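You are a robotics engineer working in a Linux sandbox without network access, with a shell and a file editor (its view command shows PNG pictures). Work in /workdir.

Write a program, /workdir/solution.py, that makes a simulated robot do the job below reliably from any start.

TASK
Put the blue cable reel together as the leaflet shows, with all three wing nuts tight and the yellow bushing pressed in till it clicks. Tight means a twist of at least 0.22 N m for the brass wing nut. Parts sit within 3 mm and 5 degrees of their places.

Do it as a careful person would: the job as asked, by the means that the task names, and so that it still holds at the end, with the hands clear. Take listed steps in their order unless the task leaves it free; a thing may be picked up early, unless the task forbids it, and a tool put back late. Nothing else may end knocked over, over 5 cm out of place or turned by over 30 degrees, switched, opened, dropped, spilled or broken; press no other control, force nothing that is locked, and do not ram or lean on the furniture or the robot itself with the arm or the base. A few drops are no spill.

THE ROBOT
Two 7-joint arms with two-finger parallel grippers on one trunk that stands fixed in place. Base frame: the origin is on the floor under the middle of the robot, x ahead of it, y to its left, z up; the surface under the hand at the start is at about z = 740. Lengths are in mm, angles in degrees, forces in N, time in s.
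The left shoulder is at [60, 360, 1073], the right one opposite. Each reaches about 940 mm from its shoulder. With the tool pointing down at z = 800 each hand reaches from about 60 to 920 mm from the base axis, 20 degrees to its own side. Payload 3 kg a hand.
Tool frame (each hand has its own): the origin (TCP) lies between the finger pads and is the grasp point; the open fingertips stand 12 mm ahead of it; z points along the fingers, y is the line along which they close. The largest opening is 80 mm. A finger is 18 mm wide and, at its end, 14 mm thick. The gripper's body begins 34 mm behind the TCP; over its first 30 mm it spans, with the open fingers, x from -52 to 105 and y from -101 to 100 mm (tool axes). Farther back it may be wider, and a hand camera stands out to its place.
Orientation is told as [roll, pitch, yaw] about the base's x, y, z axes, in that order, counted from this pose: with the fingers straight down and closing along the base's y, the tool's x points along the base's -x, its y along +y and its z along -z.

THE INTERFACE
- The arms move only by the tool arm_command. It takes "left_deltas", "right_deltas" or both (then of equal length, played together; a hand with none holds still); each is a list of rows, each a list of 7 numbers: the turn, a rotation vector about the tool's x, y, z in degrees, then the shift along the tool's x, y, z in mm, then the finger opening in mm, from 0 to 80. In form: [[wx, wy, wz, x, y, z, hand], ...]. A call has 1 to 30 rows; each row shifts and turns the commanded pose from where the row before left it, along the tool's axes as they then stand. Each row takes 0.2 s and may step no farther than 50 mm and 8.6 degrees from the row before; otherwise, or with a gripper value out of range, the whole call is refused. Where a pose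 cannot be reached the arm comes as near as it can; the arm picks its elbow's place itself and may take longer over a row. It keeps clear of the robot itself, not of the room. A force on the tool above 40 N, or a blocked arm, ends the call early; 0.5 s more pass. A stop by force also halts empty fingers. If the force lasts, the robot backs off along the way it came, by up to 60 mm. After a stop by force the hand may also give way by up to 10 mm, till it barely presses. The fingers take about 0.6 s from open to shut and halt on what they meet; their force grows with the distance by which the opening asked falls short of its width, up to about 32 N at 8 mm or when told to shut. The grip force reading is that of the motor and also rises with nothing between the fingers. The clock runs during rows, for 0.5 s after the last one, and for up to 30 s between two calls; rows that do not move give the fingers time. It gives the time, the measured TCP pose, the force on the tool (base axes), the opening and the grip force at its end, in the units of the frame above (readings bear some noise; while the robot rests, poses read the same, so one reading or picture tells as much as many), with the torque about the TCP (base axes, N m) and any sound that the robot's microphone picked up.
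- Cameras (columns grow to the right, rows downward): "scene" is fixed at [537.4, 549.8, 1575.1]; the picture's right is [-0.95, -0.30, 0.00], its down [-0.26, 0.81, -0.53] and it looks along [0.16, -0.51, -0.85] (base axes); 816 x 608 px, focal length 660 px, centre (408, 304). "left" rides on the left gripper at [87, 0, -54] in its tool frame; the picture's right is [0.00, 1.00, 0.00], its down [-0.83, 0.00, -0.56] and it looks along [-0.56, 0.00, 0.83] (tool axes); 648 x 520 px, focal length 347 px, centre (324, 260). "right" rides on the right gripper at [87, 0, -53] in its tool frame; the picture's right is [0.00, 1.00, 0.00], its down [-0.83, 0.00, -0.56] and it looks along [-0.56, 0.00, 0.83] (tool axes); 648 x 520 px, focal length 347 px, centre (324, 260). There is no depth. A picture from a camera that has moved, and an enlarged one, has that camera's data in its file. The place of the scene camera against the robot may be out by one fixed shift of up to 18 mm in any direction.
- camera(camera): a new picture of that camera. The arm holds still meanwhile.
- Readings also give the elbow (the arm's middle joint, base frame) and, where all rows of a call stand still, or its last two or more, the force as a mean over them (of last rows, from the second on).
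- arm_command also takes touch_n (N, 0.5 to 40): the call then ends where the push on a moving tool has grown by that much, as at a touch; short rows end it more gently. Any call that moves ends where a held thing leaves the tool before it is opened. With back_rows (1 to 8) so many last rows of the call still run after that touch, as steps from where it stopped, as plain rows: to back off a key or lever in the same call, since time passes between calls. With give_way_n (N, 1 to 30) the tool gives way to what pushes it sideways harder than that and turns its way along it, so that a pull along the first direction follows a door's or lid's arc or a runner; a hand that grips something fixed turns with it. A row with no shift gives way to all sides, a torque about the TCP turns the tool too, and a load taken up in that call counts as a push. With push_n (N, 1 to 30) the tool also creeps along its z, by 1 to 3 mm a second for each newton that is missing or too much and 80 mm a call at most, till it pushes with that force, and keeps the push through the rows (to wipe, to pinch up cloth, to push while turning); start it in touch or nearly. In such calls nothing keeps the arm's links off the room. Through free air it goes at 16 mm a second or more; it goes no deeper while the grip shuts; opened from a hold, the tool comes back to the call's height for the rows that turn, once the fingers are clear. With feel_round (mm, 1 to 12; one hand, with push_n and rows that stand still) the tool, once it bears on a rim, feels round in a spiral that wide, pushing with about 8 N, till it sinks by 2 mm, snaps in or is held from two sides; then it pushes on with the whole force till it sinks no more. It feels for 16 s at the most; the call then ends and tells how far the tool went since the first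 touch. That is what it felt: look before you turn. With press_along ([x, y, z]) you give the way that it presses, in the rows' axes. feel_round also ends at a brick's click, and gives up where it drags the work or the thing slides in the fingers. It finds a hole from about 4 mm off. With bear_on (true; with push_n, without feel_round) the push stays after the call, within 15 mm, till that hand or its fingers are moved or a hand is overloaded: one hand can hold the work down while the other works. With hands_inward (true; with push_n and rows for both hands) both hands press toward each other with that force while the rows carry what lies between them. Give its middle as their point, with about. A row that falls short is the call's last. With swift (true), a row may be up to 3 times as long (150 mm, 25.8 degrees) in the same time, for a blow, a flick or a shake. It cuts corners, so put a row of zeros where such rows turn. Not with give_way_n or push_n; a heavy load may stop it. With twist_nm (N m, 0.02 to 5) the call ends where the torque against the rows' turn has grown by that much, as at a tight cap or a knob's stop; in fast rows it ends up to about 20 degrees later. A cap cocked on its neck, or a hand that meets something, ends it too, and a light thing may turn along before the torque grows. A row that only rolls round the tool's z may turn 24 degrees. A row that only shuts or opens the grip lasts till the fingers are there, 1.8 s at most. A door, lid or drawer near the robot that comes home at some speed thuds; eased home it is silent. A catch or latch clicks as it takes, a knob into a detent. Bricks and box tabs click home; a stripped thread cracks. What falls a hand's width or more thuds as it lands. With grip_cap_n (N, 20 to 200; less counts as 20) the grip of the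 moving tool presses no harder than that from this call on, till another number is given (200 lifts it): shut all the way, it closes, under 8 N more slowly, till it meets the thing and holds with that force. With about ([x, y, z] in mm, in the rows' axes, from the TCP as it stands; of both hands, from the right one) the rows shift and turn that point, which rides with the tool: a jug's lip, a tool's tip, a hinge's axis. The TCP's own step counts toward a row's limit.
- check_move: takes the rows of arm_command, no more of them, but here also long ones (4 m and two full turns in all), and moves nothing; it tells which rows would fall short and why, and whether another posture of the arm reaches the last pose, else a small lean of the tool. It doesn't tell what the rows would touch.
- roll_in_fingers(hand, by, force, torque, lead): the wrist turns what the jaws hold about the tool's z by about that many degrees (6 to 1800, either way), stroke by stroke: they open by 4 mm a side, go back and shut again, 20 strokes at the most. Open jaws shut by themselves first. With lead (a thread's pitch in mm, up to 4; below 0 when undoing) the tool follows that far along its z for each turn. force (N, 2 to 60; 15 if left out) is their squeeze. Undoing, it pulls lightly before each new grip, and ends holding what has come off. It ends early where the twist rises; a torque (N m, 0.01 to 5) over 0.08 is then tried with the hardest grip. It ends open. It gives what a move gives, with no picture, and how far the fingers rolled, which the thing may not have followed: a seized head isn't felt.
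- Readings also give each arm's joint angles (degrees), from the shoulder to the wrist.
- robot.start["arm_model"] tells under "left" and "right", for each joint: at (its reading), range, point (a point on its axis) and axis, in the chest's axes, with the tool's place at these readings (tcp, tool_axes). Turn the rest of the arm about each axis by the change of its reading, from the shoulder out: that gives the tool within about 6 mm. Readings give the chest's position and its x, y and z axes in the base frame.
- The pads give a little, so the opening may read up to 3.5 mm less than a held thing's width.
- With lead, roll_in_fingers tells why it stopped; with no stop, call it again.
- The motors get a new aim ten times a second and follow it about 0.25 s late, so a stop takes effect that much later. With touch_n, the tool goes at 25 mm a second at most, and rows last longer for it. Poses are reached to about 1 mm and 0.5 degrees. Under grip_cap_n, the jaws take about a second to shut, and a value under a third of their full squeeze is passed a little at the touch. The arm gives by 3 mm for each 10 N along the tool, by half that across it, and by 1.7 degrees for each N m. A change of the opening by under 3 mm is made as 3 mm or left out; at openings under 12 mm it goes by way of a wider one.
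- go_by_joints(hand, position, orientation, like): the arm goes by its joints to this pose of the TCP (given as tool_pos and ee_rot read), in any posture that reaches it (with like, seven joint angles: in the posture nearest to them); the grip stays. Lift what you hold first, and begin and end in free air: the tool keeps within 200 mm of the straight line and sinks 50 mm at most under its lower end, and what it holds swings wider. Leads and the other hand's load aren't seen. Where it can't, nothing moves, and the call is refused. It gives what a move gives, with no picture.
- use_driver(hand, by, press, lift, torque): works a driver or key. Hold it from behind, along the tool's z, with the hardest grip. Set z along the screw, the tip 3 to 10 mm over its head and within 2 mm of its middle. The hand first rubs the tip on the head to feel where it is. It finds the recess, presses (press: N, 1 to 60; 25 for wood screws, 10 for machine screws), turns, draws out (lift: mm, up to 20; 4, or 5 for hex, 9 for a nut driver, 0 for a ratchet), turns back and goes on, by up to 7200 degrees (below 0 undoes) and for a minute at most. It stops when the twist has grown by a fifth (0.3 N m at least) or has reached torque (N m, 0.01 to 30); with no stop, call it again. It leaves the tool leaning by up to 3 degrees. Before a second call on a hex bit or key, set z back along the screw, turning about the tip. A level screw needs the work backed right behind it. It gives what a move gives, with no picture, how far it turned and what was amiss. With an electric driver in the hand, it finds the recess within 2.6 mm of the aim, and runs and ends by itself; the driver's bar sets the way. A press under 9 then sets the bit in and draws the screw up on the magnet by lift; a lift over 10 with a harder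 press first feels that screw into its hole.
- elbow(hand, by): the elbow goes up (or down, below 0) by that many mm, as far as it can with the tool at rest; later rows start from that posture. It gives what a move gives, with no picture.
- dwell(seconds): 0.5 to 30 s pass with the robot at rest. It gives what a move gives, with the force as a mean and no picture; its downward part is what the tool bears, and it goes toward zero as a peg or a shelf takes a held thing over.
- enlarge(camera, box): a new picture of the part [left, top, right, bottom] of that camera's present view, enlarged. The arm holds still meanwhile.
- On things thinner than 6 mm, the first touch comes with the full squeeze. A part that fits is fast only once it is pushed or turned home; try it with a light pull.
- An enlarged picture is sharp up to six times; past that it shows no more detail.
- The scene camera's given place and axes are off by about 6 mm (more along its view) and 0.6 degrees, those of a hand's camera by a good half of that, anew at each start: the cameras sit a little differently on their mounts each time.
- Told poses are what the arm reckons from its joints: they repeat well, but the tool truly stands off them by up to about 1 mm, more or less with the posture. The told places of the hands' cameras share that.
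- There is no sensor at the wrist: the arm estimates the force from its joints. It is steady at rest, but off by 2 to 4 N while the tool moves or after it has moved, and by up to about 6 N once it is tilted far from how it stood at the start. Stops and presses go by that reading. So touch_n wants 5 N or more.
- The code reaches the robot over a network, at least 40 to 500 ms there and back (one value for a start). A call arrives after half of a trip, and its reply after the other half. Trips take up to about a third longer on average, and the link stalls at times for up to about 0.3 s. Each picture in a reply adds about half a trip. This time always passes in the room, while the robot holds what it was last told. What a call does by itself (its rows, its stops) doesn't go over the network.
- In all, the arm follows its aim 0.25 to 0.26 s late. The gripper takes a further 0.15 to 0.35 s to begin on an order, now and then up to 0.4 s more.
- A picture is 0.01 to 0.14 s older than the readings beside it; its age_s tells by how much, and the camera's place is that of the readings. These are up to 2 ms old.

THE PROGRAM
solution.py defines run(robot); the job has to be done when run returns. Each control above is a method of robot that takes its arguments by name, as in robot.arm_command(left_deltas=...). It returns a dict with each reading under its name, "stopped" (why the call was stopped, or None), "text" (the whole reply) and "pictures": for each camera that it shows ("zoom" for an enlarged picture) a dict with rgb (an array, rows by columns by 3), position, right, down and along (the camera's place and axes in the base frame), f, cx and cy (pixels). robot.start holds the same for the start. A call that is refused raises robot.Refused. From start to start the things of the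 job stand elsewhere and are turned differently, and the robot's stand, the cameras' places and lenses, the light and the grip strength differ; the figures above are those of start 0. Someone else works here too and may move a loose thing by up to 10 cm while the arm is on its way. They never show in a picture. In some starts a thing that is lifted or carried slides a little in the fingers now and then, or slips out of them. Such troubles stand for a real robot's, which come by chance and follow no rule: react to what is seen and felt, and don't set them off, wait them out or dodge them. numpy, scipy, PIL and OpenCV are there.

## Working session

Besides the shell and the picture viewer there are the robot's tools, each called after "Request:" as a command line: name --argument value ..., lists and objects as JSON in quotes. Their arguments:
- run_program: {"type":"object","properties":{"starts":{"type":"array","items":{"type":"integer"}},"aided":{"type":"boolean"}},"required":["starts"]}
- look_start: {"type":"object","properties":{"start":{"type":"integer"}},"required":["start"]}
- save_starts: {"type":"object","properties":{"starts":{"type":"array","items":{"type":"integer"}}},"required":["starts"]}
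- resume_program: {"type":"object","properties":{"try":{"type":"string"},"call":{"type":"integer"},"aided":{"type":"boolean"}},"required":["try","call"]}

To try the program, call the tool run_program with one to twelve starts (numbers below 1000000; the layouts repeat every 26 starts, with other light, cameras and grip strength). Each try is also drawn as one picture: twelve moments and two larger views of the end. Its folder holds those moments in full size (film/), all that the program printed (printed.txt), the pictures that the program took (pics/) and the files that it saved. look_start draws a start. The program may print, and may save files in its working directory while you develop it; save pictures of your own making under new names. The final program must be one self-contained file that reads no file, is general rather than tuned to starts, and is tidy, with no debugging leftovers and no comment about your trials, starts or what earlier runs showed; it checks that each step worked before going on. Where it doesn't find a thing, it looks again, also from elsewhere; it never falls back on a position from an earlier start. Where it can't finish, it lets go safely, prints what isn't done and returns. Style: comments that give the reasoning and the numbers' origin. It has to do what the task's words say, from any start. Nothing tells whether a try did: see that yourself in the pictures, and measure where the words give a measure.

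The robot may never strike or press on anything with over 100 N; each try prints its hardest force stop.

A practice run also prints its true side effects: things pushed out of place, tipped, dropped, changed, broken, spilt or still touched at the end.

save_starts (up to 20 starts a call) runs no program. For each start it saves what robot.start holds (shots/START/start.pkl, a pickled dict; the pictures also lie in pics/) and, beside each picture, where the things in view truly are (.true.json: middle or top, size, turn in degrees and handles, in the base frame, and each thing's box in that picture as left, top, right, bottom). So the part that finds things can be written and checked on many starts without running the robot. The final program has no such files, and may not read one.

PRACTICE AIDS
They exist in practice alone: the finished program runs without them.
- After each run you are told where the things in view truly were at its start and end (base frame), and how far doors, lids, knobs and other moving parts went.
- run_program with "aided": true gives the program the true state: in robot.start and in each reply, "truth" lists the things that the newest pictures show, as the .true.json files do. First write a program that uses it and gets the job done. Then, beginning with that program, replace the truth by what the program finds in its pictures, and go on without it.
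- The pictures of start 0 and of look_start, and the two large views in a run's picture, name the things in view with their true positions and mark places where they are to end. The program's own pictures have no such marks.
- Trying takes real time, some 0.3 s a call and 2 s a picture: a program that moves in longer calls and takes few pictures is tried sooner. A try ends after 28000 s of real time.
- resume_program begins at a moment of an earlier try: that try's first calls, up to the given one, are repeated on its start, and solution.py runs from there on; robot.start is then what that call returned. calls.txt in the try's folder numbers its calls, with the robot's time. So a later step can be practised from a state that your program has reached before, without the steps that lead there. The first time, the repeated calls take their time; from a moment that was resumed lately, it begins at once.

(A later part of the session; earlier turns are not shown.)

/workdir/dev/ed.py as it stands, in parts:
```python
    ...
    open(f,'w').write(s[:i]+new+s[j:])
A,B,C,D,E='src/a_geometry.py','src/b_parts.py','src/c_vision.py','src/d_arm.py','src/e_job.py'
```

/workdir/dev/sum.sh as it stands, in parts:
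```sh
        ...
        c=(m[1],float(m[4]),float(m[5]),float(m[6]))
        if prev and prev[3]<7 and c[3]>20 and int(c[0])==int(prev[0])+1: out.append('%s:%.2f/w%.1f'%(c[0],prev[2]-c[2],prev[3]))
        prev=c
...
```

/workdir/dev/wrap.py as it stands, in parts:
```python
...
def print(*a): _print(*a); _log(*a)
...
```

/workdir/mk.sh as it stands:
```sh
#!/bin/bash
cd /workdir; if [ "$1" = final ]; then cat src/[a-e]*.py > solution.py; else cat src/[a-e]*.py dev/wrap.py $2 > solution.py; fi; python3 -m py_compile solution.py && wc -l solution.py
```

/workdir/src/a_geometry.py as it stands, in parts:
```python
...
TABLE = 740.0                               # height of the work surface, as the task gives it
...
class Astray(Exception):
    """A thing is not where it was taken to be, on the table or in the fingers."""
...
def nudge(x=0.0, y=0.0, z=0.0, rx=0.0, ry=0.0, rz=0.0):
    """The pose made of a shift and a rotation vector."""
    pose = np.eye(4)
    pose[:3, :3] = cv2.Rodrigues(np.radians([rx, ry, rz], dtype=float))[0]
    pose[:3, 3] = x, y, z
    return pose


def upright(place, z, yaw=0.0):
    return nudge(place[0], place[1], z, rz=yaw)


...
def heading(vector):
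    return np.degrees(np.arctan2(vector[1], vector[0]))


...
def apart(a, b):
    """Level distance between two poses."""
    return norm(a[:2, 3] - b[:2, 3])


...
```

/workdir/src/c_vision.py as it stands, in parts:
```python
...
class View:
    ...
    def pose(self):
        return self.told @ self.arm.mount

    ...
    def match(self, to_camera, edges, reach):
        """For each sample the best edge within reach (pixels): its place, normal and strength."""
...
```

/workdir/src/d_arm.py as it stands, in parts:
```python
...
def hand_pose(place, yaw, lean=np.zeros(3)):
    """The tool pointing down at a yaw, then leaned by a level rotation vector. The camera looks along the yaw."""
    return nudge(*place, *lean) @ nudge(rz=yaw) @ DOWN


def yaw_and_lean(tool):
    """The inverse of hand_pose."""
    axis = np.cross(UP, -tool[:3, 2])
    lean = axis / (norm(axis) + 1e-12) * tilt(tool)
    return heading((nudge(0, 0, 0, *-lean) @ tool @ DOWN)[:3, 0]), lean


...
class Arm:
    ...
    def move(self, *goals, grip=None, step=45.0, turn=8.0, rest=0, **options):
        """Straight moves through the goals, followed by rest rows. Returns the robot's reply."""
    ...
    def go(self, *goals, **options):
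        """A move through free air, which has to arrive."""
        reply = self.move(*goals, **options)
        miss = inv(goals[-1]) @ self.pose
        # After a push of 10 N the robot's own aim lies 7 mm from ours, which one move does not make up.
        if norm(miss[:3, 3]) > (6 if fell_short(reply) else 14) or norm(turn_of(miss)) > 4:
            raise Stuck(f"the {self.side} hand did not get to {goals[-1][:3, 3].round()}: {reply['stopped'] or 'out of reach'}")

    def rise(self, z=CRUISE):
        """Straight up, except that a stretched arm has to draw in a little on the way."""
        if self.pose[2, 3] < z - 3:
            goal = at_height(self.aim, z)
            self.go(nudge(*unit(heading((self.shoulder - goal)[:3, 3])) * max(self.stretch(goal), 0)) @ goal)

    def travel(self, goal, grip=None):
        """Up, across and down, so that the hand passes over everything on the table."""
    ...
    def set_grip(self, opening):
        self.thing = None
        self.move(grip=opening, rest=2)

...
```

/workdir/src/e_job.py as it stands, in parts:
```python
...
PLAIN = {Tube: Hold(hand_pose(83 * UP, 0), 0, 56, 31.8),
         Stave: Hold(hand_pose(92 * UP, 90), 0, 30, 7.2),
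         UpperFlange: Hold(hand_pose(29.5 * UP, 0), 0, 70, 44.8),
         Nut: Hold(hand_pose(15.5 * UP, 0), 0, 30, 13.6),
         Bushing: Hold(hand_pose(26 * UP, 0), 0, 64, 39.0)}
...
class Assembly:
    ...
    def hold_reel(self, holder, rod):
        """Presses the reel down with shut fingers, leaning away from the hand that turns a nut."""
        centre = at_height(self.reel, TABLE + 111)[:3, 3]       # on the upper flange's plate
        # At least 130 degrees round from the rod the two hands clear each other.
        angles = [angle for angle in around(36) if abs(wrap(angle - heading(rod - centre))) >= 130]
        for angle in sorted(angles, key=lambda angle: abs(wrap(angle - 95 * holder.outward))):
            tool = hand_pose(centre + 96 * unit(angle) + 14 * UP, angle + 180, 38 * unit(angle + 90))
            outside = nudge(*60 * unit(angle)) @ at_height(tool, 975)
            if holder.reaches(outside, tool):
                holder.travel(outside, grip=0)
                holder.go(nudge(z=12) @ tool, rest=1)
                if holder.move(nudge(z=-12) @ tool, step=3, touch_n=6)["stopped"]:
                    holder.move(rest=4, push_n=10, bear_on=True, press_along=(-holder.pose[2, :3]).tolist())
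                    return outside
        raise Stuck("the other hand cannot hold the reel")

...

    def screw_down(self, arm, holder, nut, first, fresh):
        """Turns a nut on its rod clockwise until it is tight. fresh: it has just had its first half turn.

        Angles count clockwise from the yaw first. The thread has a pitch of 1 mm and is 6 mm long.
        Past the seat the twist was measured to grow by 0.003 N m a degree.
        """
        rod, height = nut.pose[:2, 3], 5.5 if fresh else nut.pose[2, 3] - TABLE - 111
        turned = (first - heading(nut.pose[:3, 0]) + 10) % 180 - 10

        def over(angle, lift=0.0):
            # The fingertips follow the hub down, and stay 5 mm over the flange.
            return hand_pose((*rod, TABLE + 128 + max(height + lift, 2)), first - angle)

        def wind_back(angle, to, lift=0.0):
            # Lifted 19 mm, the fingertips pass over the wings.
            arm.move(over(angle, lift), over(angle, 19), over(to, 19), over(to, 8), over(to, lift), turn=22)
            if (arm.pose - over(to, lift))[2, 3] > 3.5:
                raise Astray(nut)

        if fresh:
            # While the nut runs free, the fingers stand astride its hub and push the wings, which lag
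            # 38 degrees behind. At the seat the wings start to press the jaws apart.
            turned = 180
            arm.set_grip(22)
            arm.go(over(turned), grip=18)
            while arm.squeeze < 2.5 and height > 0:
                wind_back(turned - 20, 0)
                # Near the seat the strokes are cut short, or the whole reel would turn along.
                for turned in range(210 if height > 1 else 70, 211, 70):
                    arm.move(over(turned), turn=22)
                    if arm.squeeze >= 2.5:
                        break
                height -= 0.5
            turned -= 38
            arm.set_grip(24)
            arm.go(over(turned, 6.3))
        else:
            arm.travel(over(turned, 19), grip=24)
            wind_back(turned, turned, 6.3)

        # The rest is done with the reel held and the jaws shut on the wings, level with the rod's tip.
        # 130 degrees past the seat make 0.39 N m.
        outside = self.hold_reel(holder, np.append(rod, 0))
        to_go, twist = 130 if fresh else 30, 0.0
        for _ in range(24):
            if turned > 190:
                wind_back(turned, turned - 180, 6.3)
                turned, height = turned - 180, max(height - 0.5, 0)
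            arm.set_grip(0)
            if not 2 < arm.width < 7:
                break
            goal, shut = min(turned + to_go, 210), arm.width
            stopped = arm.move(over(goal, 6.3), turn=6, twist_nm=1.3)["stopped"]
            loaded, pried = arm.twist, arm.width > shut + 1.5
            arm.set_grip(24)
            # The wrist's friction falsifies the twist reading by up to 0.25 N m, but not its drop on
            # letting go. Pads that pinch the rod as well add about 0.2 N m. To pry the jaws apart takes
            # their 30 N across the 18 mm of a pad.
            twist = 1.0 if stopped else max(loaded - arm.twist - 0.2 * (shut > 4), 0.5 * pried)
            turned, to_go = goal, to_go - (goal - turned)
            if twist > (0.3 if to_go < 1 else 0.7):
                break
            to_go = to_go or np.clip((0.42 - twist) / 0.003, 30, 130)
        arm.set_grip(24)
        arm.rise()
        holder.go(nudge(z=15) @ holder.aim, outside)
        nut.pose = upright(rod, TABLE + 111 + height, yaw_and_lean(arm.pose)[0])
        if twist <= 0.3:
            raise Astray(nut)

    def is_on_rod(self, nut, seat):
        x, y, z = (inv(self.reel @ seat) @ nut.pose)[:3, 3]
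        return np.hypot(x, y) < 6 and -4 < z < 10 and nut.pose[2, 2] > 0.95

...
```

```bash
cd /workdir; cat dev/seg.sh; W=190 dev/seg.sh 045_start32 235 330 "fit "
```

```text
#!/bin/bash
# seg.sh RUN FROM TO [grep -v pattern]: calls FROM..TO of a log, shortened
awk -v a=$2 -v b=$3 '/^[0-9]+ /{n=$1} n>=a&&n<=b' /workdir/runs/$1*/log.txt | grep -vE "${4:-hold_reel}" | sed 's/stopped in row [0-9]* ([a-z ]*)://; s/; the commanded.*//; s/ q7.* r[0-9]\+//; s/screw_down<fit_nut/sd/; s/(.lange., \[[^]]*\], [-0-9.]*, [0-9]*),//; s/.g nut., //g; s/  */ /g' | if [ -n "$FORCE" ]; then cat; else sed 's/ f \[[^]]*\]//'; fi | cut -c1-${W:-170}
235 r start_nut<fit_nut [674.9 -0.9 872.6] y-170.6 l0.2 m-0.10 w 13.8 g 38.2 the right tool went since the first touch: [-1.0, -0.5, -3.6]
236 r start_nut<fit_nut [674.8 -1.3 872.1] y10.5 l0.4 m-0.05 w 13.7 g 38.4 
237 r sd [674. -1.1 871.2] y10.7 l0.4 m-0.18 w 21.7 g 0.1 
238 r sd [673.8 -0.8 872.3] y5.1 l0.5 m-0.15 w 17.7 g 0.1 
239 r wind_back<screw_down [674.6 -1.7 872.5] y-174.7 l0.2 m-0.05 w 17.7 g 0.1 
240 r sd [674.7 -1.5 872.9] y-25.3 l0.1 m-0.13 w 17.9 g 0.3 
241 r wind_back<screw_down [674.7 -1.3 872.5] y-174.9 l0.2 m-0.11 w 17.7 g 0.1 
242 r sd [675. -1.5 872.6] y-25.4 l0.1 m-0.04 w 17.9 g 0.6 
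243 r wind_back<screw_down [674.1 -0.8 872. ] y-174.8 l0.2 m0.00 w 17.7 g 0.0 
244 r sd [674.5 -1.5 872.7] y-25.4 l0.3 m-0.03 w 17.9 g 0.8 
245 r wind_back<screw_down [674.3 -0.1 871.5] y-175.0 l0.0 m0.07 w 17.7 g 0.0 
246 r sd [674.7 -1.3 871.1] y-25.3 l0.1 m-0.02 w 17.9 g 0.7 
247 r wind_back<screw_down [674.3 -0.6 872. ] y-174.9 l0.3 m-0.12 w 17.7 g 0.0 
248 r sd [674.4 -1.2 871.3] y-25.1 l0.3 m-0.05 w 17.9 g 0.6 
249 r wind_back<screw_down [674.1 -0.6 870.7] y-174.8 l0.3 m0.05 w 17.7 g 0.1 
250 r sd [674.8 -0.9 871.2] y-25.4 l0.1 m-0.05 w 17.9 g 0.4 
251 r wind_back<screw_down [674.2 -1.2 869.8] y-174.6 l0.2 m-0.22 w 17.7 g 0.0 
252 r sd [674.3 -0.8 870.3] y-25.2 l0.3 m0.00 w 17.9 g 0.7 
253 r wind_back<screw_down [674.4 -1.5 869.3] y-174.8 l0.1 m-0.10 w 17.7 g 0.0 
254 r sd [674.2 -1.1 869.8] y-25.3 l0.2 m0.11 w 17.9 g 1.1 
255 r wind_back<screw_down [674.1 -0.7 870.4] y-174.9 l0.2 m0.14 w 17.7 g 0.0 
256 r sd [674.3 -0.9 870.2] y-25.3 l0.0 m-0.10 w 17.9 g 0.6 
257 r wind_back<screw_down [674.6 -0.5 870.3] y-174.6 l0.1 m-0.04 w 17.7 g 0.1 
258 r sd [674.6 -1.2 869.9] y114.9 l0.3 m-0.06 w 17.9 g 0.7 
259 r sd [674.2 -1.5 869.9] y44.9 l0.0 m-0.14 w 17.9 g 0.7 
260 r sd [674.4 -1.1 869.6] y-25.2 l0.2 m0.05 w 17.9 g 0.6 
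261 r wind_back<screw_down [674.8 -2.1 870.1] y-174.7 l0.3 m0.13 w 17.7 g 0.0 
262 r sd [675.3 -1.1 869.9] y115.0 l0.2 m-0.11 w 17.8 g 0.3 
263 r sd [674.1 -1.5 869.9] y45.0 l0.2 m0.00 w 17.9 g 0.6 
264 r sd [674.2 -1. 870.1] y-25.0 l0.1 m0.10 w 18.5 g 3.4 
265 r sd [674.5 -1.3 870.1] y-24.6 l0.0 m0.03 w 24.4 g 0.1 
 TRUE [ ([660.0, 294.0, 749.0], -96.0, 0), ([674.0, -1.0, 860.0], 14.0, 0)]
267 r sd [674.9 -1.5 875. ] y13.5 l0.1 m-0.06 w 24.4 g 0.0 
269 l hold_reel<screw_down [677.9 208.1 974.1] y-90.3 l37.7 m0.17 w 0.0 g 25.7 
270 l hold_reel<screw_down [679. 149.1 876.8] y-90.2 l37.7 m0.08 w 0.0 g 26.0 
271 l hold_reel<screw_down [678.9 148.8 866.2] y-90.3 l37.7 m0.11 w 0.0 g 26.3 touch
272 l hold_reel<screw_down [679.1 149.3 866. ] y-90.2 l38.2 m0.00 w 0.0 g 26.4 
273 r sd [674.2 -1.1 874.7] y13.3 l0.1 m0.13 w 2.5 g 38.0 
274 r sd [673.8 -0.8 874.7] y-23.5 l0.1 m0.84 w 7.5 g 37.4 
275 r sd [674.7 -1.4 874.7] y-25.0 l0.1 m-0.13 w 23.7 g 0.0 
 TRUE [ ([660.0, 294.0, 749.0], -96.0, 0), ([673.0, -1.0, 860.0], -5.0, 0)]
277 r sd [674.7 -1.3 874.7] y-25.0 l0.1 m-0.13 w 23.7 g 0.1 
 TRUE [ ([660.0, 294.0, 749.0], -96.0, 0), ([673.0, -1.0, 860.0], -5.0, 0)]
279 r sd [673.5 -1.2 930. ] y-25.0 l0.1 m0.10 w 23.7 g 0.0 
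280 l sd [678.6 208.5 971.9] y-89.9 l37.9 m0.12 w 0.0 g 26.3 
== STATE 280 fit_nut
281 r park<arm_on [ 478.5 -399.5 1000.3] y-0.3 l0.2 m0.02 w 23.7 g 0.0 
282 l look_at_reel<fit_nut [639.8 53.3 973.6] y0.1 l0.3 m-0.11 w 0.0 g 26.5 
 HOLD left wing nut cost 0 w14 lean 0 -> 0 [727. 75.7 851. ] y-169.0 t0.0
286 l grip<take [657.8 293.5 930.2] y-99.2 l0.3 m-0.02 w 30.0 g 0.1 
287 l grip<take [658.3 292.9 788. ] y-99.1 l0.3 m-0.14 w 30.0 g 0.1 
289 l grip<take [659.6 292.7 776.1] y-96.7 l0.1 m-0.13 w 30.0 g 0.0 
290 l grip<take [659.7 292.6 755.6] y-96.7 l0.0 m-0.09 w 30.0 g 0.0 
291 l grip<take [659.7 292.6 755.6] y-96.7 l0.0 m-0.12 w 13.8 g 38.0 
292 l grip<take [660. 292.5 762.1] y-96.7 l0.0 m-0.16 w 13.8 g 37.9 
294 l carry<bring [727.2 76.3 892.1] y11.2 l0.2 m-0.29 w 13.8 g 38.4 
295 l bring<start_nut [728. 76. 892.4] y11.3 l0.2 m-0.20 w 13.8 g 38.3 
297 l lower<start_nut [728.1 75.9 892.3] y9.4 l0.1 m-0.10 w 13.8 g 38.3 
298 l lower<start_nut [727.9 75.7 880.7] y9.4 l0.1 m0.24 w 13.8 g 37.8 
299 l lower<start_nut [727.9 75.7 872.4] y9.4 l0.1 m0.06 w 13.8 g 38.2 touch
300 l start_nut<fit_nut [727.9 76.1 871.9] y-170.7 l0.2 m0.12 w 13.8 g 38.5 
301 l sd [727.8 76.1 870.9] y-170.7 l0.2 m0.24 w 21.8 g 0.1 
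302 l sd [728.1 76.2 873. ] y-175.0 l0.3 m-0.04 w 17.8 g 0.2 
303 l wind_back<screw_down [728.2 76.7 872.9] y4.9 l0.1 m0.02 w 17.8 g 0.1 
304 l sd [727.9 76.5 873.4] y154.7 l0.2 m0.08 w 17.9 g 1.1 
305 l wind_back<screw_down [727.7 76.5 872.7] y5.3 l0.1 m0.16 w 17.8 g 0.1 
306 l sd [728.1 76.6 872.8] y154.8 l0.1 m-0.11 w 17.9 g 0.7 
307 l wind_back<screw_down [727.7 76. 871.9] y4.9 l0.3 m-0.07 w 17.8 g 0.1 
308 l sd [727.9 76.6 872.3] y154.5 l0.3 m-0.12 w 18.1 g 1.6 
309 l wind_back<screw_down [728.2 76.1 872.2] y5.3 l0.1 m0.07 w 17.8 g 0.1 
310 l sd [728. 76.5 872.1] y154.7 l0.1 m0.06 w 17.9 g 0.9 
311 l wind_back<screw_down [727.9 76.4 871.1] y5.1 l0.2 m0.10 w 17.8 g 0.0 
312 l sd [727.7 76. 871.4] y154.8 l0.2 m0.01 w 17.9 g 0.6 
313 l wind_back<screw_down [727.4 76.1 870.8] y5.2 l0.1 m0.03 w 17.8 g 0.1 
314 l sd [727.7 76.1 871.2] y155.0 l0.1 m0.01 w 17.9 g 0.7 
315 l wind_back<screw_down [727.6 76.2 870.4] y5.4 l0.1 m-0.10 w 17.8 g 0.0 
316 l sd [728.1 76.3 870.7] y154.6 l0.0 m-0.05 w 17.9 g 1.6 
317 l wind_back<screw_down [727.8 76.7 869.4] y5.1 l0.2 m0.26 w 17.8 g 0.1 
318 l sd [727.9 76.3 869.6] y154.9 l0.1 m0.08 w 17.9 g 0.9 
319 l wind_back<screw_down [727.4 76.3 869.3] y5.1 l0.1 m0.06 w 17.8 g 0.0 
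320 l sd [728. 76.4 869.9] y154.9 l0.2 m0.04 w 17.9 g 0.8 
321 l wind_back<screw_down [728. 76.5 869.2] y5.1 l0.1 m-0.01 w 17.8 g 0.0 
322 l sd [727.6 76.6 869.8] y-65.4 l0.1 m-0.05 w 17.9 g 1.3 
323 l sd [728.1 76.5 869.9] y-134.9 l0.3 m0.03 w 17.9 g 0.2 
324 l sd [728.1 76.3 869.9] y155.0 l0.1 m-0.08 w 17.9 g 1.2 
325 l wind_back<screw_down [727.5 76.4 870.2] y5.2 l0.1 m-0.03 w 17.8 g 0.1 
326 l sd [727.2 76.8 870. ] y-65.2 l0.0 m0.07 w 17.9 g 0.4 
327 l sd [728. 76.4 870.1] y-135.3 l0.1 m0.03 w 17.9 g 0.5 
328 l sd [728. 76.4 870.2] y155.0 l0.2 m-0.11 w 18.3 g 1.8 
329 l sd [728. 76.4 870.1] y155.3 l0.2 m-0.16 w 24.2 g 0.1 
 TRUE [ ([728.0, 77.0, 860.0], 14.0, 0), ([626.0, 392.0, 749.0], -68.0, 0), ([674.0, 0.0, 860.0], -5.0, 0)]
```

```bash
cd /workdir; python3 - <<'P'
import re,glob
free=[];last=[]
for f in sorted(glob.glob('runs/04[1-5]*/log.txt')):
    L=open(f).read().split('\n'); seq=[]; out=[]
    for l in L:
        m=re.match(r'(\d+) (.) screw_down\S* \[(.*?)\] y(\S+) .* m(\S+) w (\S+) g (\S+)',l)
        if m and 17<float(m[6])<21: seq.append(float(m[7]))
        if 'hold_reel' in l and seq:
            out.append('%d:max%.1f,last%.1f'%(len(seq),max(seq[:-1]),seq[-1])); seq=[]
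    print(f[5:-8],*out)
P
```

```text
041_start0 15:max1.3,last1.0 16:max1.6,last1.9 16:max1.3,last0.5
041_start3 15:max1.2,last0.0 16:max1.2,last2.3 15:max1.5,last1.3
042_start4 16:max1.3,last2.6 16:max1.2,last6.2 16:max1.2,last1.6
042_start5 15:max1.3,last0.5 15:max1.2,last0.5 15:max1.6,last0.4
043_start10 16:max1.3,last1.8 16:max1.7,last1.7 16:max1.5,last0.9
043_start6 16:max1.4,last3.2 16:max1.1,last0.2 16:max2.0,last0.9
044_start11 16:max1.3,last1.9 16:max1.2,last6.3 16:max1.6,last0.6
044_start12 16:max1.0,last2.8 16:max1.3,last1.8 16:max1.4,last3.1
044_start8 15:max1.2,last1.1 15:max1.5,last0.6 16:max1.7,last0.8
044_start9 16:max1.6,last2.9 16:max1.1,last3.3 16:max1.1,last6.6
045_start29 15:max1.2,last0.7 16:max1.5,last1.1 15:max1.3,last1.2
045_start31 15:max1.4,last0.6 16:max1.2,last0.9 15:max1.2,last0.5
045_start32 16:max1.1,last3.4 16:max1.6,last1.8 15:max1.2,last0.8
045_start34 16:max1.4,last2.2 16:max1.2,last2.9 15:max1.5,last1.0
045_start36 16:max1.4,last2.6 16:max1.0,last0.1 15:max1.3,last0.8
045_start38 15:max1.4,last0.6 16:max1.4,last0.1 15:max1.0,last0.8
```

```bash
cd /workdir; cat dev/ed.py; python3 - <<'P'
s=open('src/e_job.py').read()
a=s.index("    def screw_down(self"); b=s.index("    def is_on_rod(self")
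new='''    def screw_down(self, arm, holder, nut, first, fresh):
        """Turns a nut on its rod clockwise until it is tight. fresh: it has just had its first half turn.

        Angles count clockwise from the yaw first. The thread has a pitch of 1 mm and is 6 mm long.
        Past the seat the twist was measured to grow by 0.003 N m a degree.
        """
        rod, height = nut.pose[:2, 3], 5.5 if fresh else nut.pose[2, 3] - TABLE - 111
        wings = (first - heading(nut.pose[:3, 0]) + 30) % 180 - 30

        def over(angle, lift=0.0):
            # The fingertips follow the hub down, and stay 5 mm over the flange.
            return hand_pose((*rod, TABLE + 128 + max(height, 2) + lift), first - angle)

        def wind_back(angle, to, lift=0.0):
            # Lifted 18 mm, the fingertips pass over the wings.
            arm.move(over(angle, lift), over(angle, 18), over(to, 18), over(to, 7), over(to, lift), turn=22)
            if (arm.pose - over(to, lift))[2, 3] > 3.5:
                raise Astray(nut)

        if fresh:
            # While the nut runs free, the fingers stand astride its hub and push the wings, which lag
            # 38 degrees behind. At the seat the wings start to press the jaws apart.
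            angle = 180
            arm.set_grip(22)
            arm.go(over(angle), grip=18)
            while arm.squeeze < 3 and height > 0:
                wind_back(angle - 20, 0)
                # Near the seat the strokes are cut short, or the whole reel would turn along.
                for angle in range(210 if height > 1 else 70, 211, 70):
                    arm.move(over(angle), turn=22)
                    if arm.squeeze >= 3:
                        break
                height -= 0.5
            wings = angle - 38
            arm.set_grip(24)
        else:
            arm.travel(over(wings + 25, 18), grip=24)
            wind_back(wings + 25, wings + 25)

        # The rest is done with the reel held and the jaws shut on the hub. The pads' rims drive the
        # wings, which now lag by 31 degrees. 160 degrees past the seat make twice the twist asked for.
        outside = self.hold_reel(holder, np.append(rod, 0))
        to_go, stalls, tight = 160 if fresh else 30, 0, False
        for _ in range(30):
            if wings > 150:
                wind_back(wings + 25, wings - 155, -2)
                wings, height = wings - 180, max(height - 0.5, 0)
            arm.go(over(wings + 25, -2))
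            arm.set_grip(0)
            if abs(arm.width - PLAIN[Nut].width) > 2.5:
                break
            # From about 1.5 N m on the wings would pry the jaws apart.
            stopped = arm.move(over(min(wings + to_go, 179) + 31, -2), turn=6, twist_nm=1.0)["stopped"]
            loaded, gain = arm.twist, max((first - yaw_and_lean(arm.pose)[0] + 60) % 360 - 60 - 31 - wings, 0)
            arm.set_grip(24)
            # The wrist's friction falsifies the twist reading by up to 0.25 N m, but not its drop on letting go.
            twist = loaded - arm.twist
            # A nut can catch on the flange, which a new grip mostly gets past; five stalls are its end.
            wings, to_go, stalls = wings + gain, to_go - gain, stalls + bool(stopped and gain < 10)
            if tight := stalls == 5 or to_go < 15 and twist > 0.3:
                break
            if to_go < 15:
                to_go = np.clip((0.42 - twist) / 0.003, 30, 130)
        arm.set_grip(24)
        arm.rise()
        holder.go(nudge(z=15) @ holder.aim, outside)
        nut.pose = upright(rod, TABLE + 111 + height, first - wings)
        if not tight:
            raise Astray(nut)

'''
s=s[:a]+new+s[b:]
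s=s.replace("holder.move(rest=4, push_n=10, bear_on=True","holder.move(rest=4, push_n=15, bear_on=True")
open('src/e_job.py','w').write(s)
t=open('dev/sum.sh').read()
t=t.replace("prev[3]<7 and c[3]>20 and int(c[0])==int(prev[0])+1: out.append('%s:%.2f/w%.1f'%(c[0],prev[2]-c[2],prev[3]))","prev[3]<17 and c[3]>23 and int(c[0])==int(prev[0])+1: out.append('%s:%.2f/w%.1f/y%d'%(c[0],prev[2]-c[2],prev[3],prev[1]))")
open('dev/sum.sh','w').write(t)
P
./mk.sh
```

```text
def sub(f,a,b,n=1):
    f='/workdir/'+f; s=open(f).read()
    assert s.count(a)>=1,('missing',a[:60]); assert n==0 or s.count(a)==n,('count',s.count(a),a[:60])
    open(f,'w').write(s.replace(a,b))
def between(f,a,b,new):
    f='/workdir/'+f; s=open(f).read(); i=s.index(a); j=s.index(b,i) if b else len(s)
    open(f,'w').write(s[:i]+new+s[j:])
A,B,C,D,E='src/a_geometry.py','src/b_parts.py','src/c_vision.py','src/d_arm.py','src/e_job.py'
1931 solution.py
```

```bash
cd /workdir; N=60 dev/sum.sh 045_start31; W=200 dev/seg.sh 045_start31 205 300 "all "
```

```text
#### /workdir/runs/045_start31/log.txt
    FOUND stave [668.6 154.1 743.7] y-44.8 t82.3 z2 0.13 xup -0.99 ERR [-0.6 -0.1 -0.1] y-142.8 truetilt 97
    FOUND stave [652.1 375.5 740. ] y84.5 t0.0 z2 1.00 xup 0.00 ERR [ 0.8 -0.4  0.5] y-0.5 truetilt 0
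!! ASTRAY fit_stave the stave goes astray [846.8 366.8 748. ] y-34.0 t0.0 line ['fit_stave', 'take', 'grip']
    FOUND stave [796.  395.5 748. ] y-34.0 t0.0 z2 1.00 xup 0.00 ERR [ 0.8 -0.3  0.5] y0.0 truetilt 0
    FOUND stave [605.5 465.8 740. ] y-29.7 t0.0 z2 1.00 xup 0.00 ERR [ 0.1 -0.3  0.5] y0.3 truetilt 0
!! ASTRAY fit_stave the stave goes astray [738.5  83.8 765.8] y56.9 t0.2 line ['fit_stave', 'insert', 'bring', 'carry', 'go', 'move']
    FOUND stave [792.4 185.3 744.3] y154.5 t90.0 z2 0.00 xup -0.99 ERR [ 0.3 -0.7  0.2] y90.5 truetilt 90
!! ASTRAY fit_stave the stave goes astray [788.  400.7 748. ] y-34.3 t0.0 line ['fit_stave', 'take', 'grip']
    FOUND stave [848.3 360.1 748.5] y-34.5 t9.1 z2 0.99 xup -0.16 ERR [ 0.8 -0.2  0.1] y0.5 truetilt 9
329 l drag_free<stand_free [771.8 142.9 930.3] y-59.9 l0.2 m0.17 w 13.9 g 0.1 q7 -49 t662 r758 
330 l drag_free<stand_free [772.1 142.9 774.6] y-59.9 l0.2 m0.14 w 13.9 g 0.1 q7 -50 t664 r759 
331 l drag_free<stand_free [772.1 142.3 762.6] y-59.8 l0.3 m0.24 w 13.9 g 0.1 q7 -50 t666 r760 stopped in row 6 (left hand): touch
332 l drag_free<stand_free [672.3 184.  762.5] y-59.9 l0.2 m0.04 w 13.9 g 0.0 q7 -55 t671 r764 
333 l drag_free<stand_free [670.9 185.  927.1] y-59.8 l0.3 m0.30 w 13.9 g 0.1 q7 -50 t672 r765 
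    FOUND stave [650.9 141.7 744.2] y152.3 t89.7 z2 0.00 xup -0.99 ERR [0.3 0.1 0.3] y88.3 truetilt 90
343 l drag_free<stand_free [672.8 184.4 930.3] y-59.8 l0.1 m0.30 w 13.9 g 0.1 q7 -52 t699 r787 
344 l drag_free<stand_free [671.5 184.6 774.8] y-59.9 l0.1 m0.06 w 13.9 g 0.1 q7 -57 t701 r788 
345 l drag_free<stand_free [672.  184.3 762.5] y-59.9 l0.1 m0.15 w 13.9 g 0.0 q7 -57 t703 r789 stopped in row 7 (left hand): touch
346 l drag_free<stand_free [641.7 197.3 762.5] y-59.9 l0.3 m0.30 w 13.9 g 0.1 q7 -59 t705 r791 
347 l drag_free<stand_free [641.  197.2 926.5] y-59.8 l0.2 m-0.10 w 13.9 g 0.0 q7 -51 t706 r792 
    FOUND stave [661.5 239.9 743.9] y156.4 t89.7 z2 0.00 xup -0.99 ERR [ 0.3 -1.  -0. ] y92.4 truetilt 90
    FOUND stave [659.5 201.1 744.1] y-152.0 t89.7 z2 0.01 xup -0.99 ERR [ 0.1 -0.6  0.2] y88.0 truetilt 90
381 l drag_free<stand_free [636.  242.7 930.1] y-59.7 l0.3 m0.11 w 14.2 g 0.1 q7 -65 t776 r843 
382 l drag_free<stand_free [636.4 242.4 774.9] y-59.8 l0.2 m0.17 w 14.2 g 0.0 q7 -75 t777 r844 
383 l drag_free<stand_free [636.4 242.9 763.2] y-59.8 l0.2 m0.11 w 14.2 g 0.0 q7 -76 t779 r845 stopped in row 6 (left hand): touch
384 l drag_free<stand_free [649.8 210.7 763.2] y-59.8 l0.3 m0.24 w 14.2 g 0.1 q7 -71 t781 r846 
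385 l drag_free<stand_free [649.3 209.3 926.6] y-59.8 l0.2 m-0.19 w 14.2 g 0.0 q7 -63 t783 r847 
    FOUND stave [625.  250.8 744. ] y-148.1 t89.8 z2 0.00 xup -0.99 ERR [ 0.4 -0.9  0.1] y91.9 truetilt 90
396 l drag_free<stand_free [649.3 210.  930.7] y-60.0 l0.1 m0.12 w 13.9 g 0.0 q7 -64 t809 r868 
397 l drag_free<stand_free [649.  210.  774.4] y-60.1 l0.1 m0.08 w 13.9 g 0.0 q7 -72 t811 r868 
398 l drag_free<stand_free [649.3 210.3 763.2] y-60.1 l0.1 m0.33 w 13.9 g 0.0 q7 -72 t813 r869 stopped in row 6 (left hand): touch
399 l drag_free<stand_free [626.6 185.7 763.3] y-60.0 l0.4 m0.08 w 13.9 g 0.0 q7 -70 t815 r871 
400 l drag_free<stand_free [625.2 185.3 926.5] y-60.1 l0.1 m-0.03 w 13.9 g 0.1 q7 -59 t816 r872 
    FOUND stave [648.7 143.5 743.9] y32.3 t89.7 z2 0.00 xup -0.99 ERR [ 0.5 -0.7  0. ] y-87.7 truetilt 90
    FOUND stave [624.4 471.8 754.3] y-130.9 t88.8 z2 0.02 xup 0.99 ERR [-0.2 -0.7  3.4] y79.1 truetilt 90
!! STUCK fit_stave no way to grip the stave line ['fit_stave', 'take']
    FOUND stave [707.6 425.5 743.9] y63.5 t89.6 z2 0.01 xup -0.99 ERR [ 0.2 -0.1  0.2] y-86.5 truetilt 90
    FOUND stave [565.4 488.  744. ] y57.6 t89.6 z2 0.01 xup -0.99 ERR [ 0.3 -0.   0.2] y-92.4 truetilt 90
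    FOUND stave [690.8 442.1 744.2] y-121.6 t89.8 z2 0.00 xup -0.99 ERR [ 0.2 -0.4  0.2] y88.4 truetilt 90
492 l drag_free<stand_free [650.7 466.6 930.6] y-30.0 l0.4 m0.10 w 14.2 g 0.1 q7 -49 t1005 r1011 
493 l drag_free<stand_free [650.1 466.9 774.6] y-30.1 l0.2 m0.27 w 14.2 g 0.1 q7 -55 t1007 r1012 
494 l drag_free<stand_free [650.  466.8 763.4] y-30.1 l0.1 m0.34 w 14.2 g 0.0 q7 -55 t1009 r1013 stopped in row 6 (left hand): touch
495 l drag_free<stand_free [685.4 466.9 763.4] y-30.1 l0.2 m0.19 w 14.2 g 0.2 q7 -54 t1010 r1015 
496 l drag_free<stand_free [684.8 466.  926. ] y-30.1 l0.1 m0.15 w 14.2 g 0.1 q7 -48 t1012 r1016 
    FOUND stave [725.3 442.1 744.1] y-121.1 t89.9 z2 0.00 xup -0.99 ERR [ 0.5 -0.4  0.1] y88.9 truetilt 90
507 l drag_free<stand_free [684.8 467.1 930.3] y-29.7 l0.3 m-0.10 w 14.2 g 0.1 q7 -48 t1039 r1039 
508 l drag_free<stand_free [684.  466.7 773.7] y-29.8 l0.1 m0.05 w 14.2 g 0.1 q7 -54 t1041 r1040 
509 l drag_free<stand_free [684.2 466.7 763.4] y-29.8 l0.1 m0.24 w 14.2 g 0.1 q7 -54 t1043 r1041 stopped in row 6 (left hand): touch
510 l drag_free<stand_free [698.6 496.8 763.4] y-29.8 l0.2 m-0.14 w 14.2 g 0.1 q7 -56 t1045 r1043 
511 l drag_free<stand_free [697.4 498.  926.5] y-29.8 l0.1 m0.03 w 14.2 g 0.2 q7 -51 t1046 r1044 
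    FOUND stave [657.1 519.8 744.2] y-119.1 t89.8 z2 0.00 xup -0.99 ERR [ 0.3 -0.7  0.2] y90.9 truetilt 90
522 l drag_free<stand_free [697.9 496.3 930.4] y-30.0 l0.3 m0.12 w 14.2 g 0.0 q7 -51 t1073 r1068 
523 l drag_free<stand_free [698.4 497.1 774.5] y-30.1 l0.2 m-0.01 w 14.2 g 0.1 q7 -56 t1075 r1069 
524 l drag_free<stand_free [698.5 496.  763.3] y-30.1 l0.3 m0.17 w 14.2 g 0.0 q7 -56 t1077 r1070 stopped in row 7 (left hand): touch
525 l drag_free<stand_free [699.7 529.9 763.4] y-30.1 l0.3 m0.03 w 14.2 g 0.1 q7 -58 t1079 r1072 
526 l drag_free<stand_free [698.1 531.4 925.2] y-30.1 l0.3 m0.11 w 14.2 g 0.0 q7 -54 t1081 r1073 
    FOUND stave [657.8 554.  744.2] y-119.5 t89.9 z2 0.00 xup -0.99 ERR [ 0.1 -0.4  0.1] y90.5 truetilt 90
537 l drag_free<stand_free [698.7 530.5 929.8] y-29.9 l0.1 m0.13 w 14.5 g 0.1 q7 -58 t1107 r1095 
538 l drag_free<stand_free [699.5 529.9 774.2] y-30.0 l0.1 m0.14 w 14.5 g 0.1 q7 -63 t1109 r1096 
539 l drag_free<stand_free [699.3 531.2 763.3] y-30.0 l0.1 m0.19 w 14.5 g 0.1 q7 -63 t1111 r1097 stopped in row 6 (left hand): touch
l:ube:0:0 l:ave:0:0 l:ave:0:0 l:ave:0:0 l:ave:198:10 l:ave:170:28 l:ave:0:0 l:ave:0:0 l:ave:50:0 l:ave:0:0 l:ave:0:0 l:ave:120:15 l:ave:200:7 l:ave:200:7 l:ave:200:7 l:ave:200:8 l:ave:200:8 l:ave:200:7 l:ave:190:21 l:ave:0:0 r:nge:0:0 r:nut:0:0 l:nut:0:0 l:nut:0:0 r:ing:0:0 
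40:calibrate_cameras 60:tube 82:stave 104:stave 126:stave 162:stave 221:stave 226:astray 237:recover 270:astray 281:recover 286:astray 305:recover 327:stave 432:stuck 443:recover 550:stuck 561:recover 655:stave 678:upper_flange 746:nut 815:nut 884:nut 913:bushing 
twists 726:0.10/w16.2/y-24 736:0.33/w2.3/y-24 741:0.89/w6.9/y64 805:0.11/w2.6/y154 810:0.83/w6.3/y-115 864:0.11/w16.8/y155 874:0.07/w2.6/y155 879:0.46/w2.6/y-116
min shares {'is_seated<check_reel stave': 0.35, 'see_reel<bring lower flange': 0.55, 'see_reel<bring upper flange': 0.64} lowers 15
206 l lower<insert [682.9 41.7 864.2] y-13.4 l2.0 m-0.03 w 7.3 g 41.1 
207 l lower<insert [682.9 41.9 861.5] y-13.4 l2.0 m0.04 w 7.3 g 41.0 
208 l lower<insert [683.5 41.6 853.9] y-13.4 l2.1 m0.16 w 7.3 g 41.0 touch
209 l insert<fit_stave [682.8 41.5 866.4] y-13.4 l2.0 m-0.17 w 7.3 g 41.2 
210 l bring<insert [686.3 61.6 866.9] y-13.4 l2.0 m-0.08 w 7.3 g 41.4 
 fit locate_held<see_held stave [211] 0.84 [687.6 62.5 765.4] y78.2 t0.4 ERR [ 2.2 -0.4 -2.1] y0.2 truetilt 0 inhand [ 2.5 0.8 101.4] [0. 0.2 0.4]
 fit locate_held<see_held stave [211] 0.81 [687.2 62.5 766. ] y78.0 t0.4 ERR [ 1.7 -0.4 -1.5] y0.0 truetilt 0 inhand [ 2.9 0.7 100.9] [0.1 0.2 0.6]
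 fit locate_held<see_held stave [211] 0.87 [689.9 62.2 763.8] y79.0 t0.1 ERR [ 4.2 -0.7 -3.7] y1.0 truetilt 0 inhand [ 0.2 1.1 103.1] [-0.1 -0.2 -0.4]
 fit locate_held<see_held stave [211] 0.80 [686.8 62.4 767.1] y77.4 t0.1 ERR [ 1. -0.4 -0.4] y-0.6 truetilt 0 inhand [ 3.2 0.5 99.7] [ 0.1 -0.1 1.2]
 fit locate_held<see_held stave [211] 0.84 [689.6 62.2 764.4] y78.8 t0.1 ERR [ 3.8 -0.7 -3.1] y0.8 truetilt 0 inhand [ 0.5 1. 102.5] [-0.1 -0.3 -0.1]
 fit see_reel<bring lower flange [211] 0.68 [671.5 -27. 739.9] y-131.5 t0.0 ERR [ 1.5 -0. -0.1] y0.5 truetilt 0 
212 l lower<insert [684.1 43.9 866.9] y-13.4 l2.5 m0.01 w 7.3 g 41.5 
213 l lower<insert [683.9 43.6 861.1] y-12.9 l2.5 m0.05 w 7.3 g 41.3 
214 l lower<insert [684.5 43.4 847.4] y-12.8 l2.5 m0.32 w 7.3 g 41.0 touch
216 l fit_stave<g [638.6 48.3 848. ] y28.6 l2.5 m-0.15 w 7.3 g 40.7 
217 l let_go<fit_stave [638.7 48.6 848.1] y28.6 l2.5 m0.02 w 19.1 g 0.1 
218 l let_go<fit_stave [639. 48.6 870. ] y28.6 l2.5 m-0.09 w 19.1 g 0.0 
219 l look_at_reel<check_reel [638.3 48.6 929.5] y28.5 l2.5 m-0.02 w 19.1 g 0.1 
220 l look_at_reel<check_reel [636. -14. 975.6] y0.2 l0.2 m0.06 w 19.1 g 0.0 
 fit locate<see_reel lower flange [221] 0.85 [671.7 -15.7 740.1] y-93.6 t0.0 ERR [-0.3 -0.7 0.1] y-0.6 truetilt 0 
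 fit is_seated<check_reel axle tube [221] 0.91 [672.1 -15.7 757.1] y-123.6 t0.4 ERR [ 0.3 -0.5 0.6] y0.0 truetilt 0 
 fit is_seated<check_reel stave [221] 0.89 [704.4 -78.7 747.5] y-61.8 t0.8 ERR [ 0.2 -1.1 -0. ] y-0.8 truetilt 0 
 fit is_seated<check_reel stave [221] 0.93 [632.5 -75.1 749.2] y-121.9 t0.7 ERR [-0.8 0.1 1.6] y0.1 truetilt 0 
 fit is_seated<check_reel stave [221] 1.00 [600.8 -12.9 748.1] y178.0 t0.2 ERR [-0.2 -0.9 0.6] y-0.0 truetilt 0 
 fit is_seated<check_reel stave [221] 0.93 [639.4 48.5 747.1] y118.8 t0.4 ERR [ 1.1 -0.2 -0.4] y-0.2 truetilt 0 
== STATE 221 fit_stave
 HOLD left stave cost 0 w7 lean 0 -> 0 [711.3 43.9 748. ] y56.4 t0.0
224 l grip<take [845.6 367.5 928.9] y-124.0 l0.2 m0.05 w 30.4 g 0.0 
225 l grip<take [847.3 366.8 874.8] y-123.8 l0.1 m0.05 w 30.4 g 0.2 
 fit locate<grip stave [226] 0.34 [847.9 367.2 748. ] y-33.5 t0.0 ERR [-6.4 10.4 -0.5] y1.5 truetilt 9 
 fit locate<grip stave [226] 0.49 [854.8 355.5 748. ] y-20.4 t0.0 ERR [ 0.1 -2.1 -0.5] y14.6 truetilt 9 
!! ASTRAY fit_stave the stave goes astray [846.8 366.8 748. ] y-34.0 t0.0 line ['fit_stave', 'take', 'grip']
== STATE 226 astray 1
227 l free_hands<recover [847.3 366.5 930.3] y-123.8 l0.2 m0.03 w 30.4 g 0.0 
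228 l look_round<find_again [797.9 331.6 969.9] y40.2 l0.1 m-0.11 w 79.5 g 0.1 
230 l look_round<find_again [795.5 398.3 970.6] y-35.2 l0.1 m0.08 w 79.5 g 0.0 
232 l look_round<find_again [797.6 414.3 970.1] y-110.0 l0.1 m0.05 w 79.5 g 0.0 
234 l look_round<find_again [800. 361.6 970. ] y175.0 l0.1 m0.23 w 79.5 g 0.1 
 FOUND stave [796. 395.5 748. ] y-34.0 t0.0 z2 1.00 xup 0.00 ERR [ 0.8 -0.3 0.5] y0.0 truetilt 0
236 l look_at_reel<recover [631.2 -16.1 974.9] y0.2 l0.2 m0.05 w 79.5 g 0.0 
 fit locate<see_reel lower flange [237] 0.85 [671.7 -15.6 740.2] y-93.4 t0.0 ERR [-0.3 -0.6 0.2] y-0.4 truetilt 0 
== STATE 237 recover
 HOLD left stave cost 50 w70 lean 0 -> 0 [606. 465. 742.5] y-30.0 t0.0
240 l grip<stand_free [791.4 399.9 929. ] y-34.0 l0.0 m-0.05 w 79.5 g 0.0 
241 l grip<stand_free [792.4 398.1 874.6] y-34.1 l0.1 m-0.06 w 79.5 g 0.1 
 fit locate<grip stave [242] 0.86 [796.8 395.8 748.2] y-34.2 t0.0 ERR [ 1.6 -0.1 0.7] y-0.2 truetilt 0 
243 l grip<stand_free [792.9 398. 863.1] y-34.6 l0.4 m0.01 w 79.5 g 0.1 
244 l grip<stand_free [792.7 398.1 832.6] y-34.6 l0.4 m0.21 w 79.5 g 0.1 
245 l grip<stand_free [792.8 397.9 833. ] y-34.4 l0.3 m0.25 w 71.3 g 40.9 
246 l grip<stand_free [792.3 397.6 838.6] y-34.4 l0.3 m0.01 w 71.3 g 41.3 
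247 l carry<set_down [602.4 466.6 935.7] y-30.0 l0.2 m-0.08 w 71.3 g 40.9 
248 l set_down<stand_free [601.6 466.9 839.9] y-30.0 l0.2 m0.13 w 71.3 g 41.5 
249 l set_down<stand_free [601.9 467.2 825. ] y-30.0 l0.2 m0.17 w 71.3 g 41.3 touch
250 l set_down<stand_free [601.9 467.2 825. ] y-30.0 l0.2 m0.17 w 79.9 g 0.1 
251 l set_down<stand_free [600.7 467.4 853.9] y-29.9 l0.2 m0.09 w 79.9 g 0.1 
252 l look_round<find_again [601.9 466.4 929.9] y-30.0 l0.2 m0.18 w 79.9 g 0.0 
253 l look_round<find_again [577.5 414.6 970.1] y40.2 l0.3 m0.10 w 79.9 g 0.0 
255 l look_round<find_again [574.9 481.6 970.1] y-35.1 l0.1 m0.14 w 79.9 g 0.0 
257 l look_round<find_again [639. 501.3 970.3] y-110.2 l0.3 m0.04 w 79.9 g 0.0 
259 l look_round<find_again [674.8 445.2 969.9] y175.1 l0.1 m0.03 w 79.9 g 0.0 
 FOUND stave [605.5 465.8 740. ] y-29.7 t0.0 z2 1.00 xup 0.00 ERR [ 0.1 -0.3 0.5] y0.3 truetilt 0
 HOLD left stave cost 0 w7 lean 0 -> 0 [711.1 44.1 748. ] y56.6 t0.0
263 l grip<take [605.5 465.2 930. ] y-119.7 l0.2 m0.09 w 29.4 g 0.1 
264 l grip<take [605.9 466.2 866.2] y-119.8 l0.2 m0.16 w 29.4 g 0.1 
 fit locate<grip stave [265] 0.90 [605.5 464.6 739.9] y-29.3 t0.0 ERR [ 0.1 -1.5 0.4] y0.7 truetilt 0 
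266 l grip<take [605.2 464.1 854. ] y-119.2 l0.4 m0.26 w 29.4 g 0.2 
267 l grip<take [605. 464.1 832.4] y-119.3 l0.4 m0.29 w 29.4 g 0.1 
268 l grip<take [604.9 464.1 832.5] y-119.3 l0.4 m0.29 w 7.3 g 41.2 
269 l grip<take [604.9 464.5 837.9] y-119.3 l0.4 m0.03 w 7.3 g 40.9 
270 l carry<bring [738.9 83.7 858.4] y-33.1 l0.1 m-0.02 w 0.0 g 32.1 the held thing left the tool
!! ASTRAY fit_stave the stave goes astray [738.5 83.8 765.8] y56.9 t0.2 line ['fit_stave', 'insert', 'bring', 'carry', 'go', 'move']
== STATE 270 astray 1
271 l free_hands<recover [739.2 83.6 930. ] y-33.2 l0.1 m-0.03 w 0.0 g 31.3 
272 l look_round<find_again [695.7 48.1 969.9] y40.0 l0.1 m0.02 w 79.5 g 0.1 
274 l look_round<find_again [693.5 115.1 970.2] y-35.0 l0.1 m0.04 w 79.5 g 0.1 
276 l look_round<find_again [758. 136.2 969.9] y-110.3 l0.1 m0.12 w 79.5 g 0.0 
278 l look_round<find_again [751.1 94.8 970.2] y175.1 l0.1 m0.00 w 79.5 g 0.1 
 FOUND stave [792.4 185.3 744.3] y154.5 t90.0 z2 0.00 xup -0.99 ERR [ 0.3 -0.7 0.2] y90.5 truetilt 90
280 l look_at_reel<recover [631.6 -15.9 974.7] y0.3 l0.1 m-0.04 w 79.5 g 0.0 
 fit locate<see_reel lower flange [281] 0.88 [671.8 -15.4 740. ] y-93.5 t0.0 ERR [-0.2 -0.4 0. ] y-0.5 truetilt 0 
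== STATE 281 recover
 HOLD left stave cost 0 w7 lean 0 -> 0 [711.3 44.2 748. ] y56.5 t0.0
284 l grip<take [787. 400.7 930. ] y-124.1 l0.1 m0.10 w 29.7 g 0.1 
285 l grip<take [787.8 401.1 874.1] y-124.0 l0.1 m0.19 w 29.7 g 0.0 
 fit locate<grip stave [286] 0.17 [788.6 401.2 748. ] y-34.3 t0.0 ERR [-65.6 44.4 -0.5] y0.7 truetilt 9 
 fit locate<grip stave [286] 0.34 [783.9 412.1 748. ] y-28.7 t0.0 ERR [-70.5 54.9 -0.5] y6.3 truetilt 9 
!! ASTRAY fit_stave the stave goes astray [788. 400.7 748. ] y-34.3 t0.0 line ['fit_stave', 'take', 'grip']
== STATE 286 astray 2
287 l free_hands<recover [788. 400.8 930.4] y-124.0 l0.1 m-0.08 w 29.7 g 0.0 
288 l look_round<find_again [745.9 365. 970.1] y40.1 l0.2 m0.05 w 79.9 g 0.1 
290 l look_round<find_again [743.4 432. 970.3] y-35.0 l0.1 m0.05 w 79.9 g 0.0 
292 l look_round<find_again [794.1 451. 970.2] y-110.1 l0.2 m-0.06 w 79.9 g 0.0 
294 l look_round<find_again [799.2 394. 970.1] y174.9 l0.1 m0.02 w 79.9 g 0.0 
296 l look_round<find_again [745.8 365.2 970.5] y39.8 l0.3 m0.06 w 79.9 g 0.0 
298 l look_round<find_again [743.1 433. 969.9] y-34.9 l0.1 m0.11 w 79.9 g 0.1 
300 l look_round<find_again [794.1 450.5 970.3] y-110.2 l0.1 m0.14 w 79.9 g 0.1 
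```

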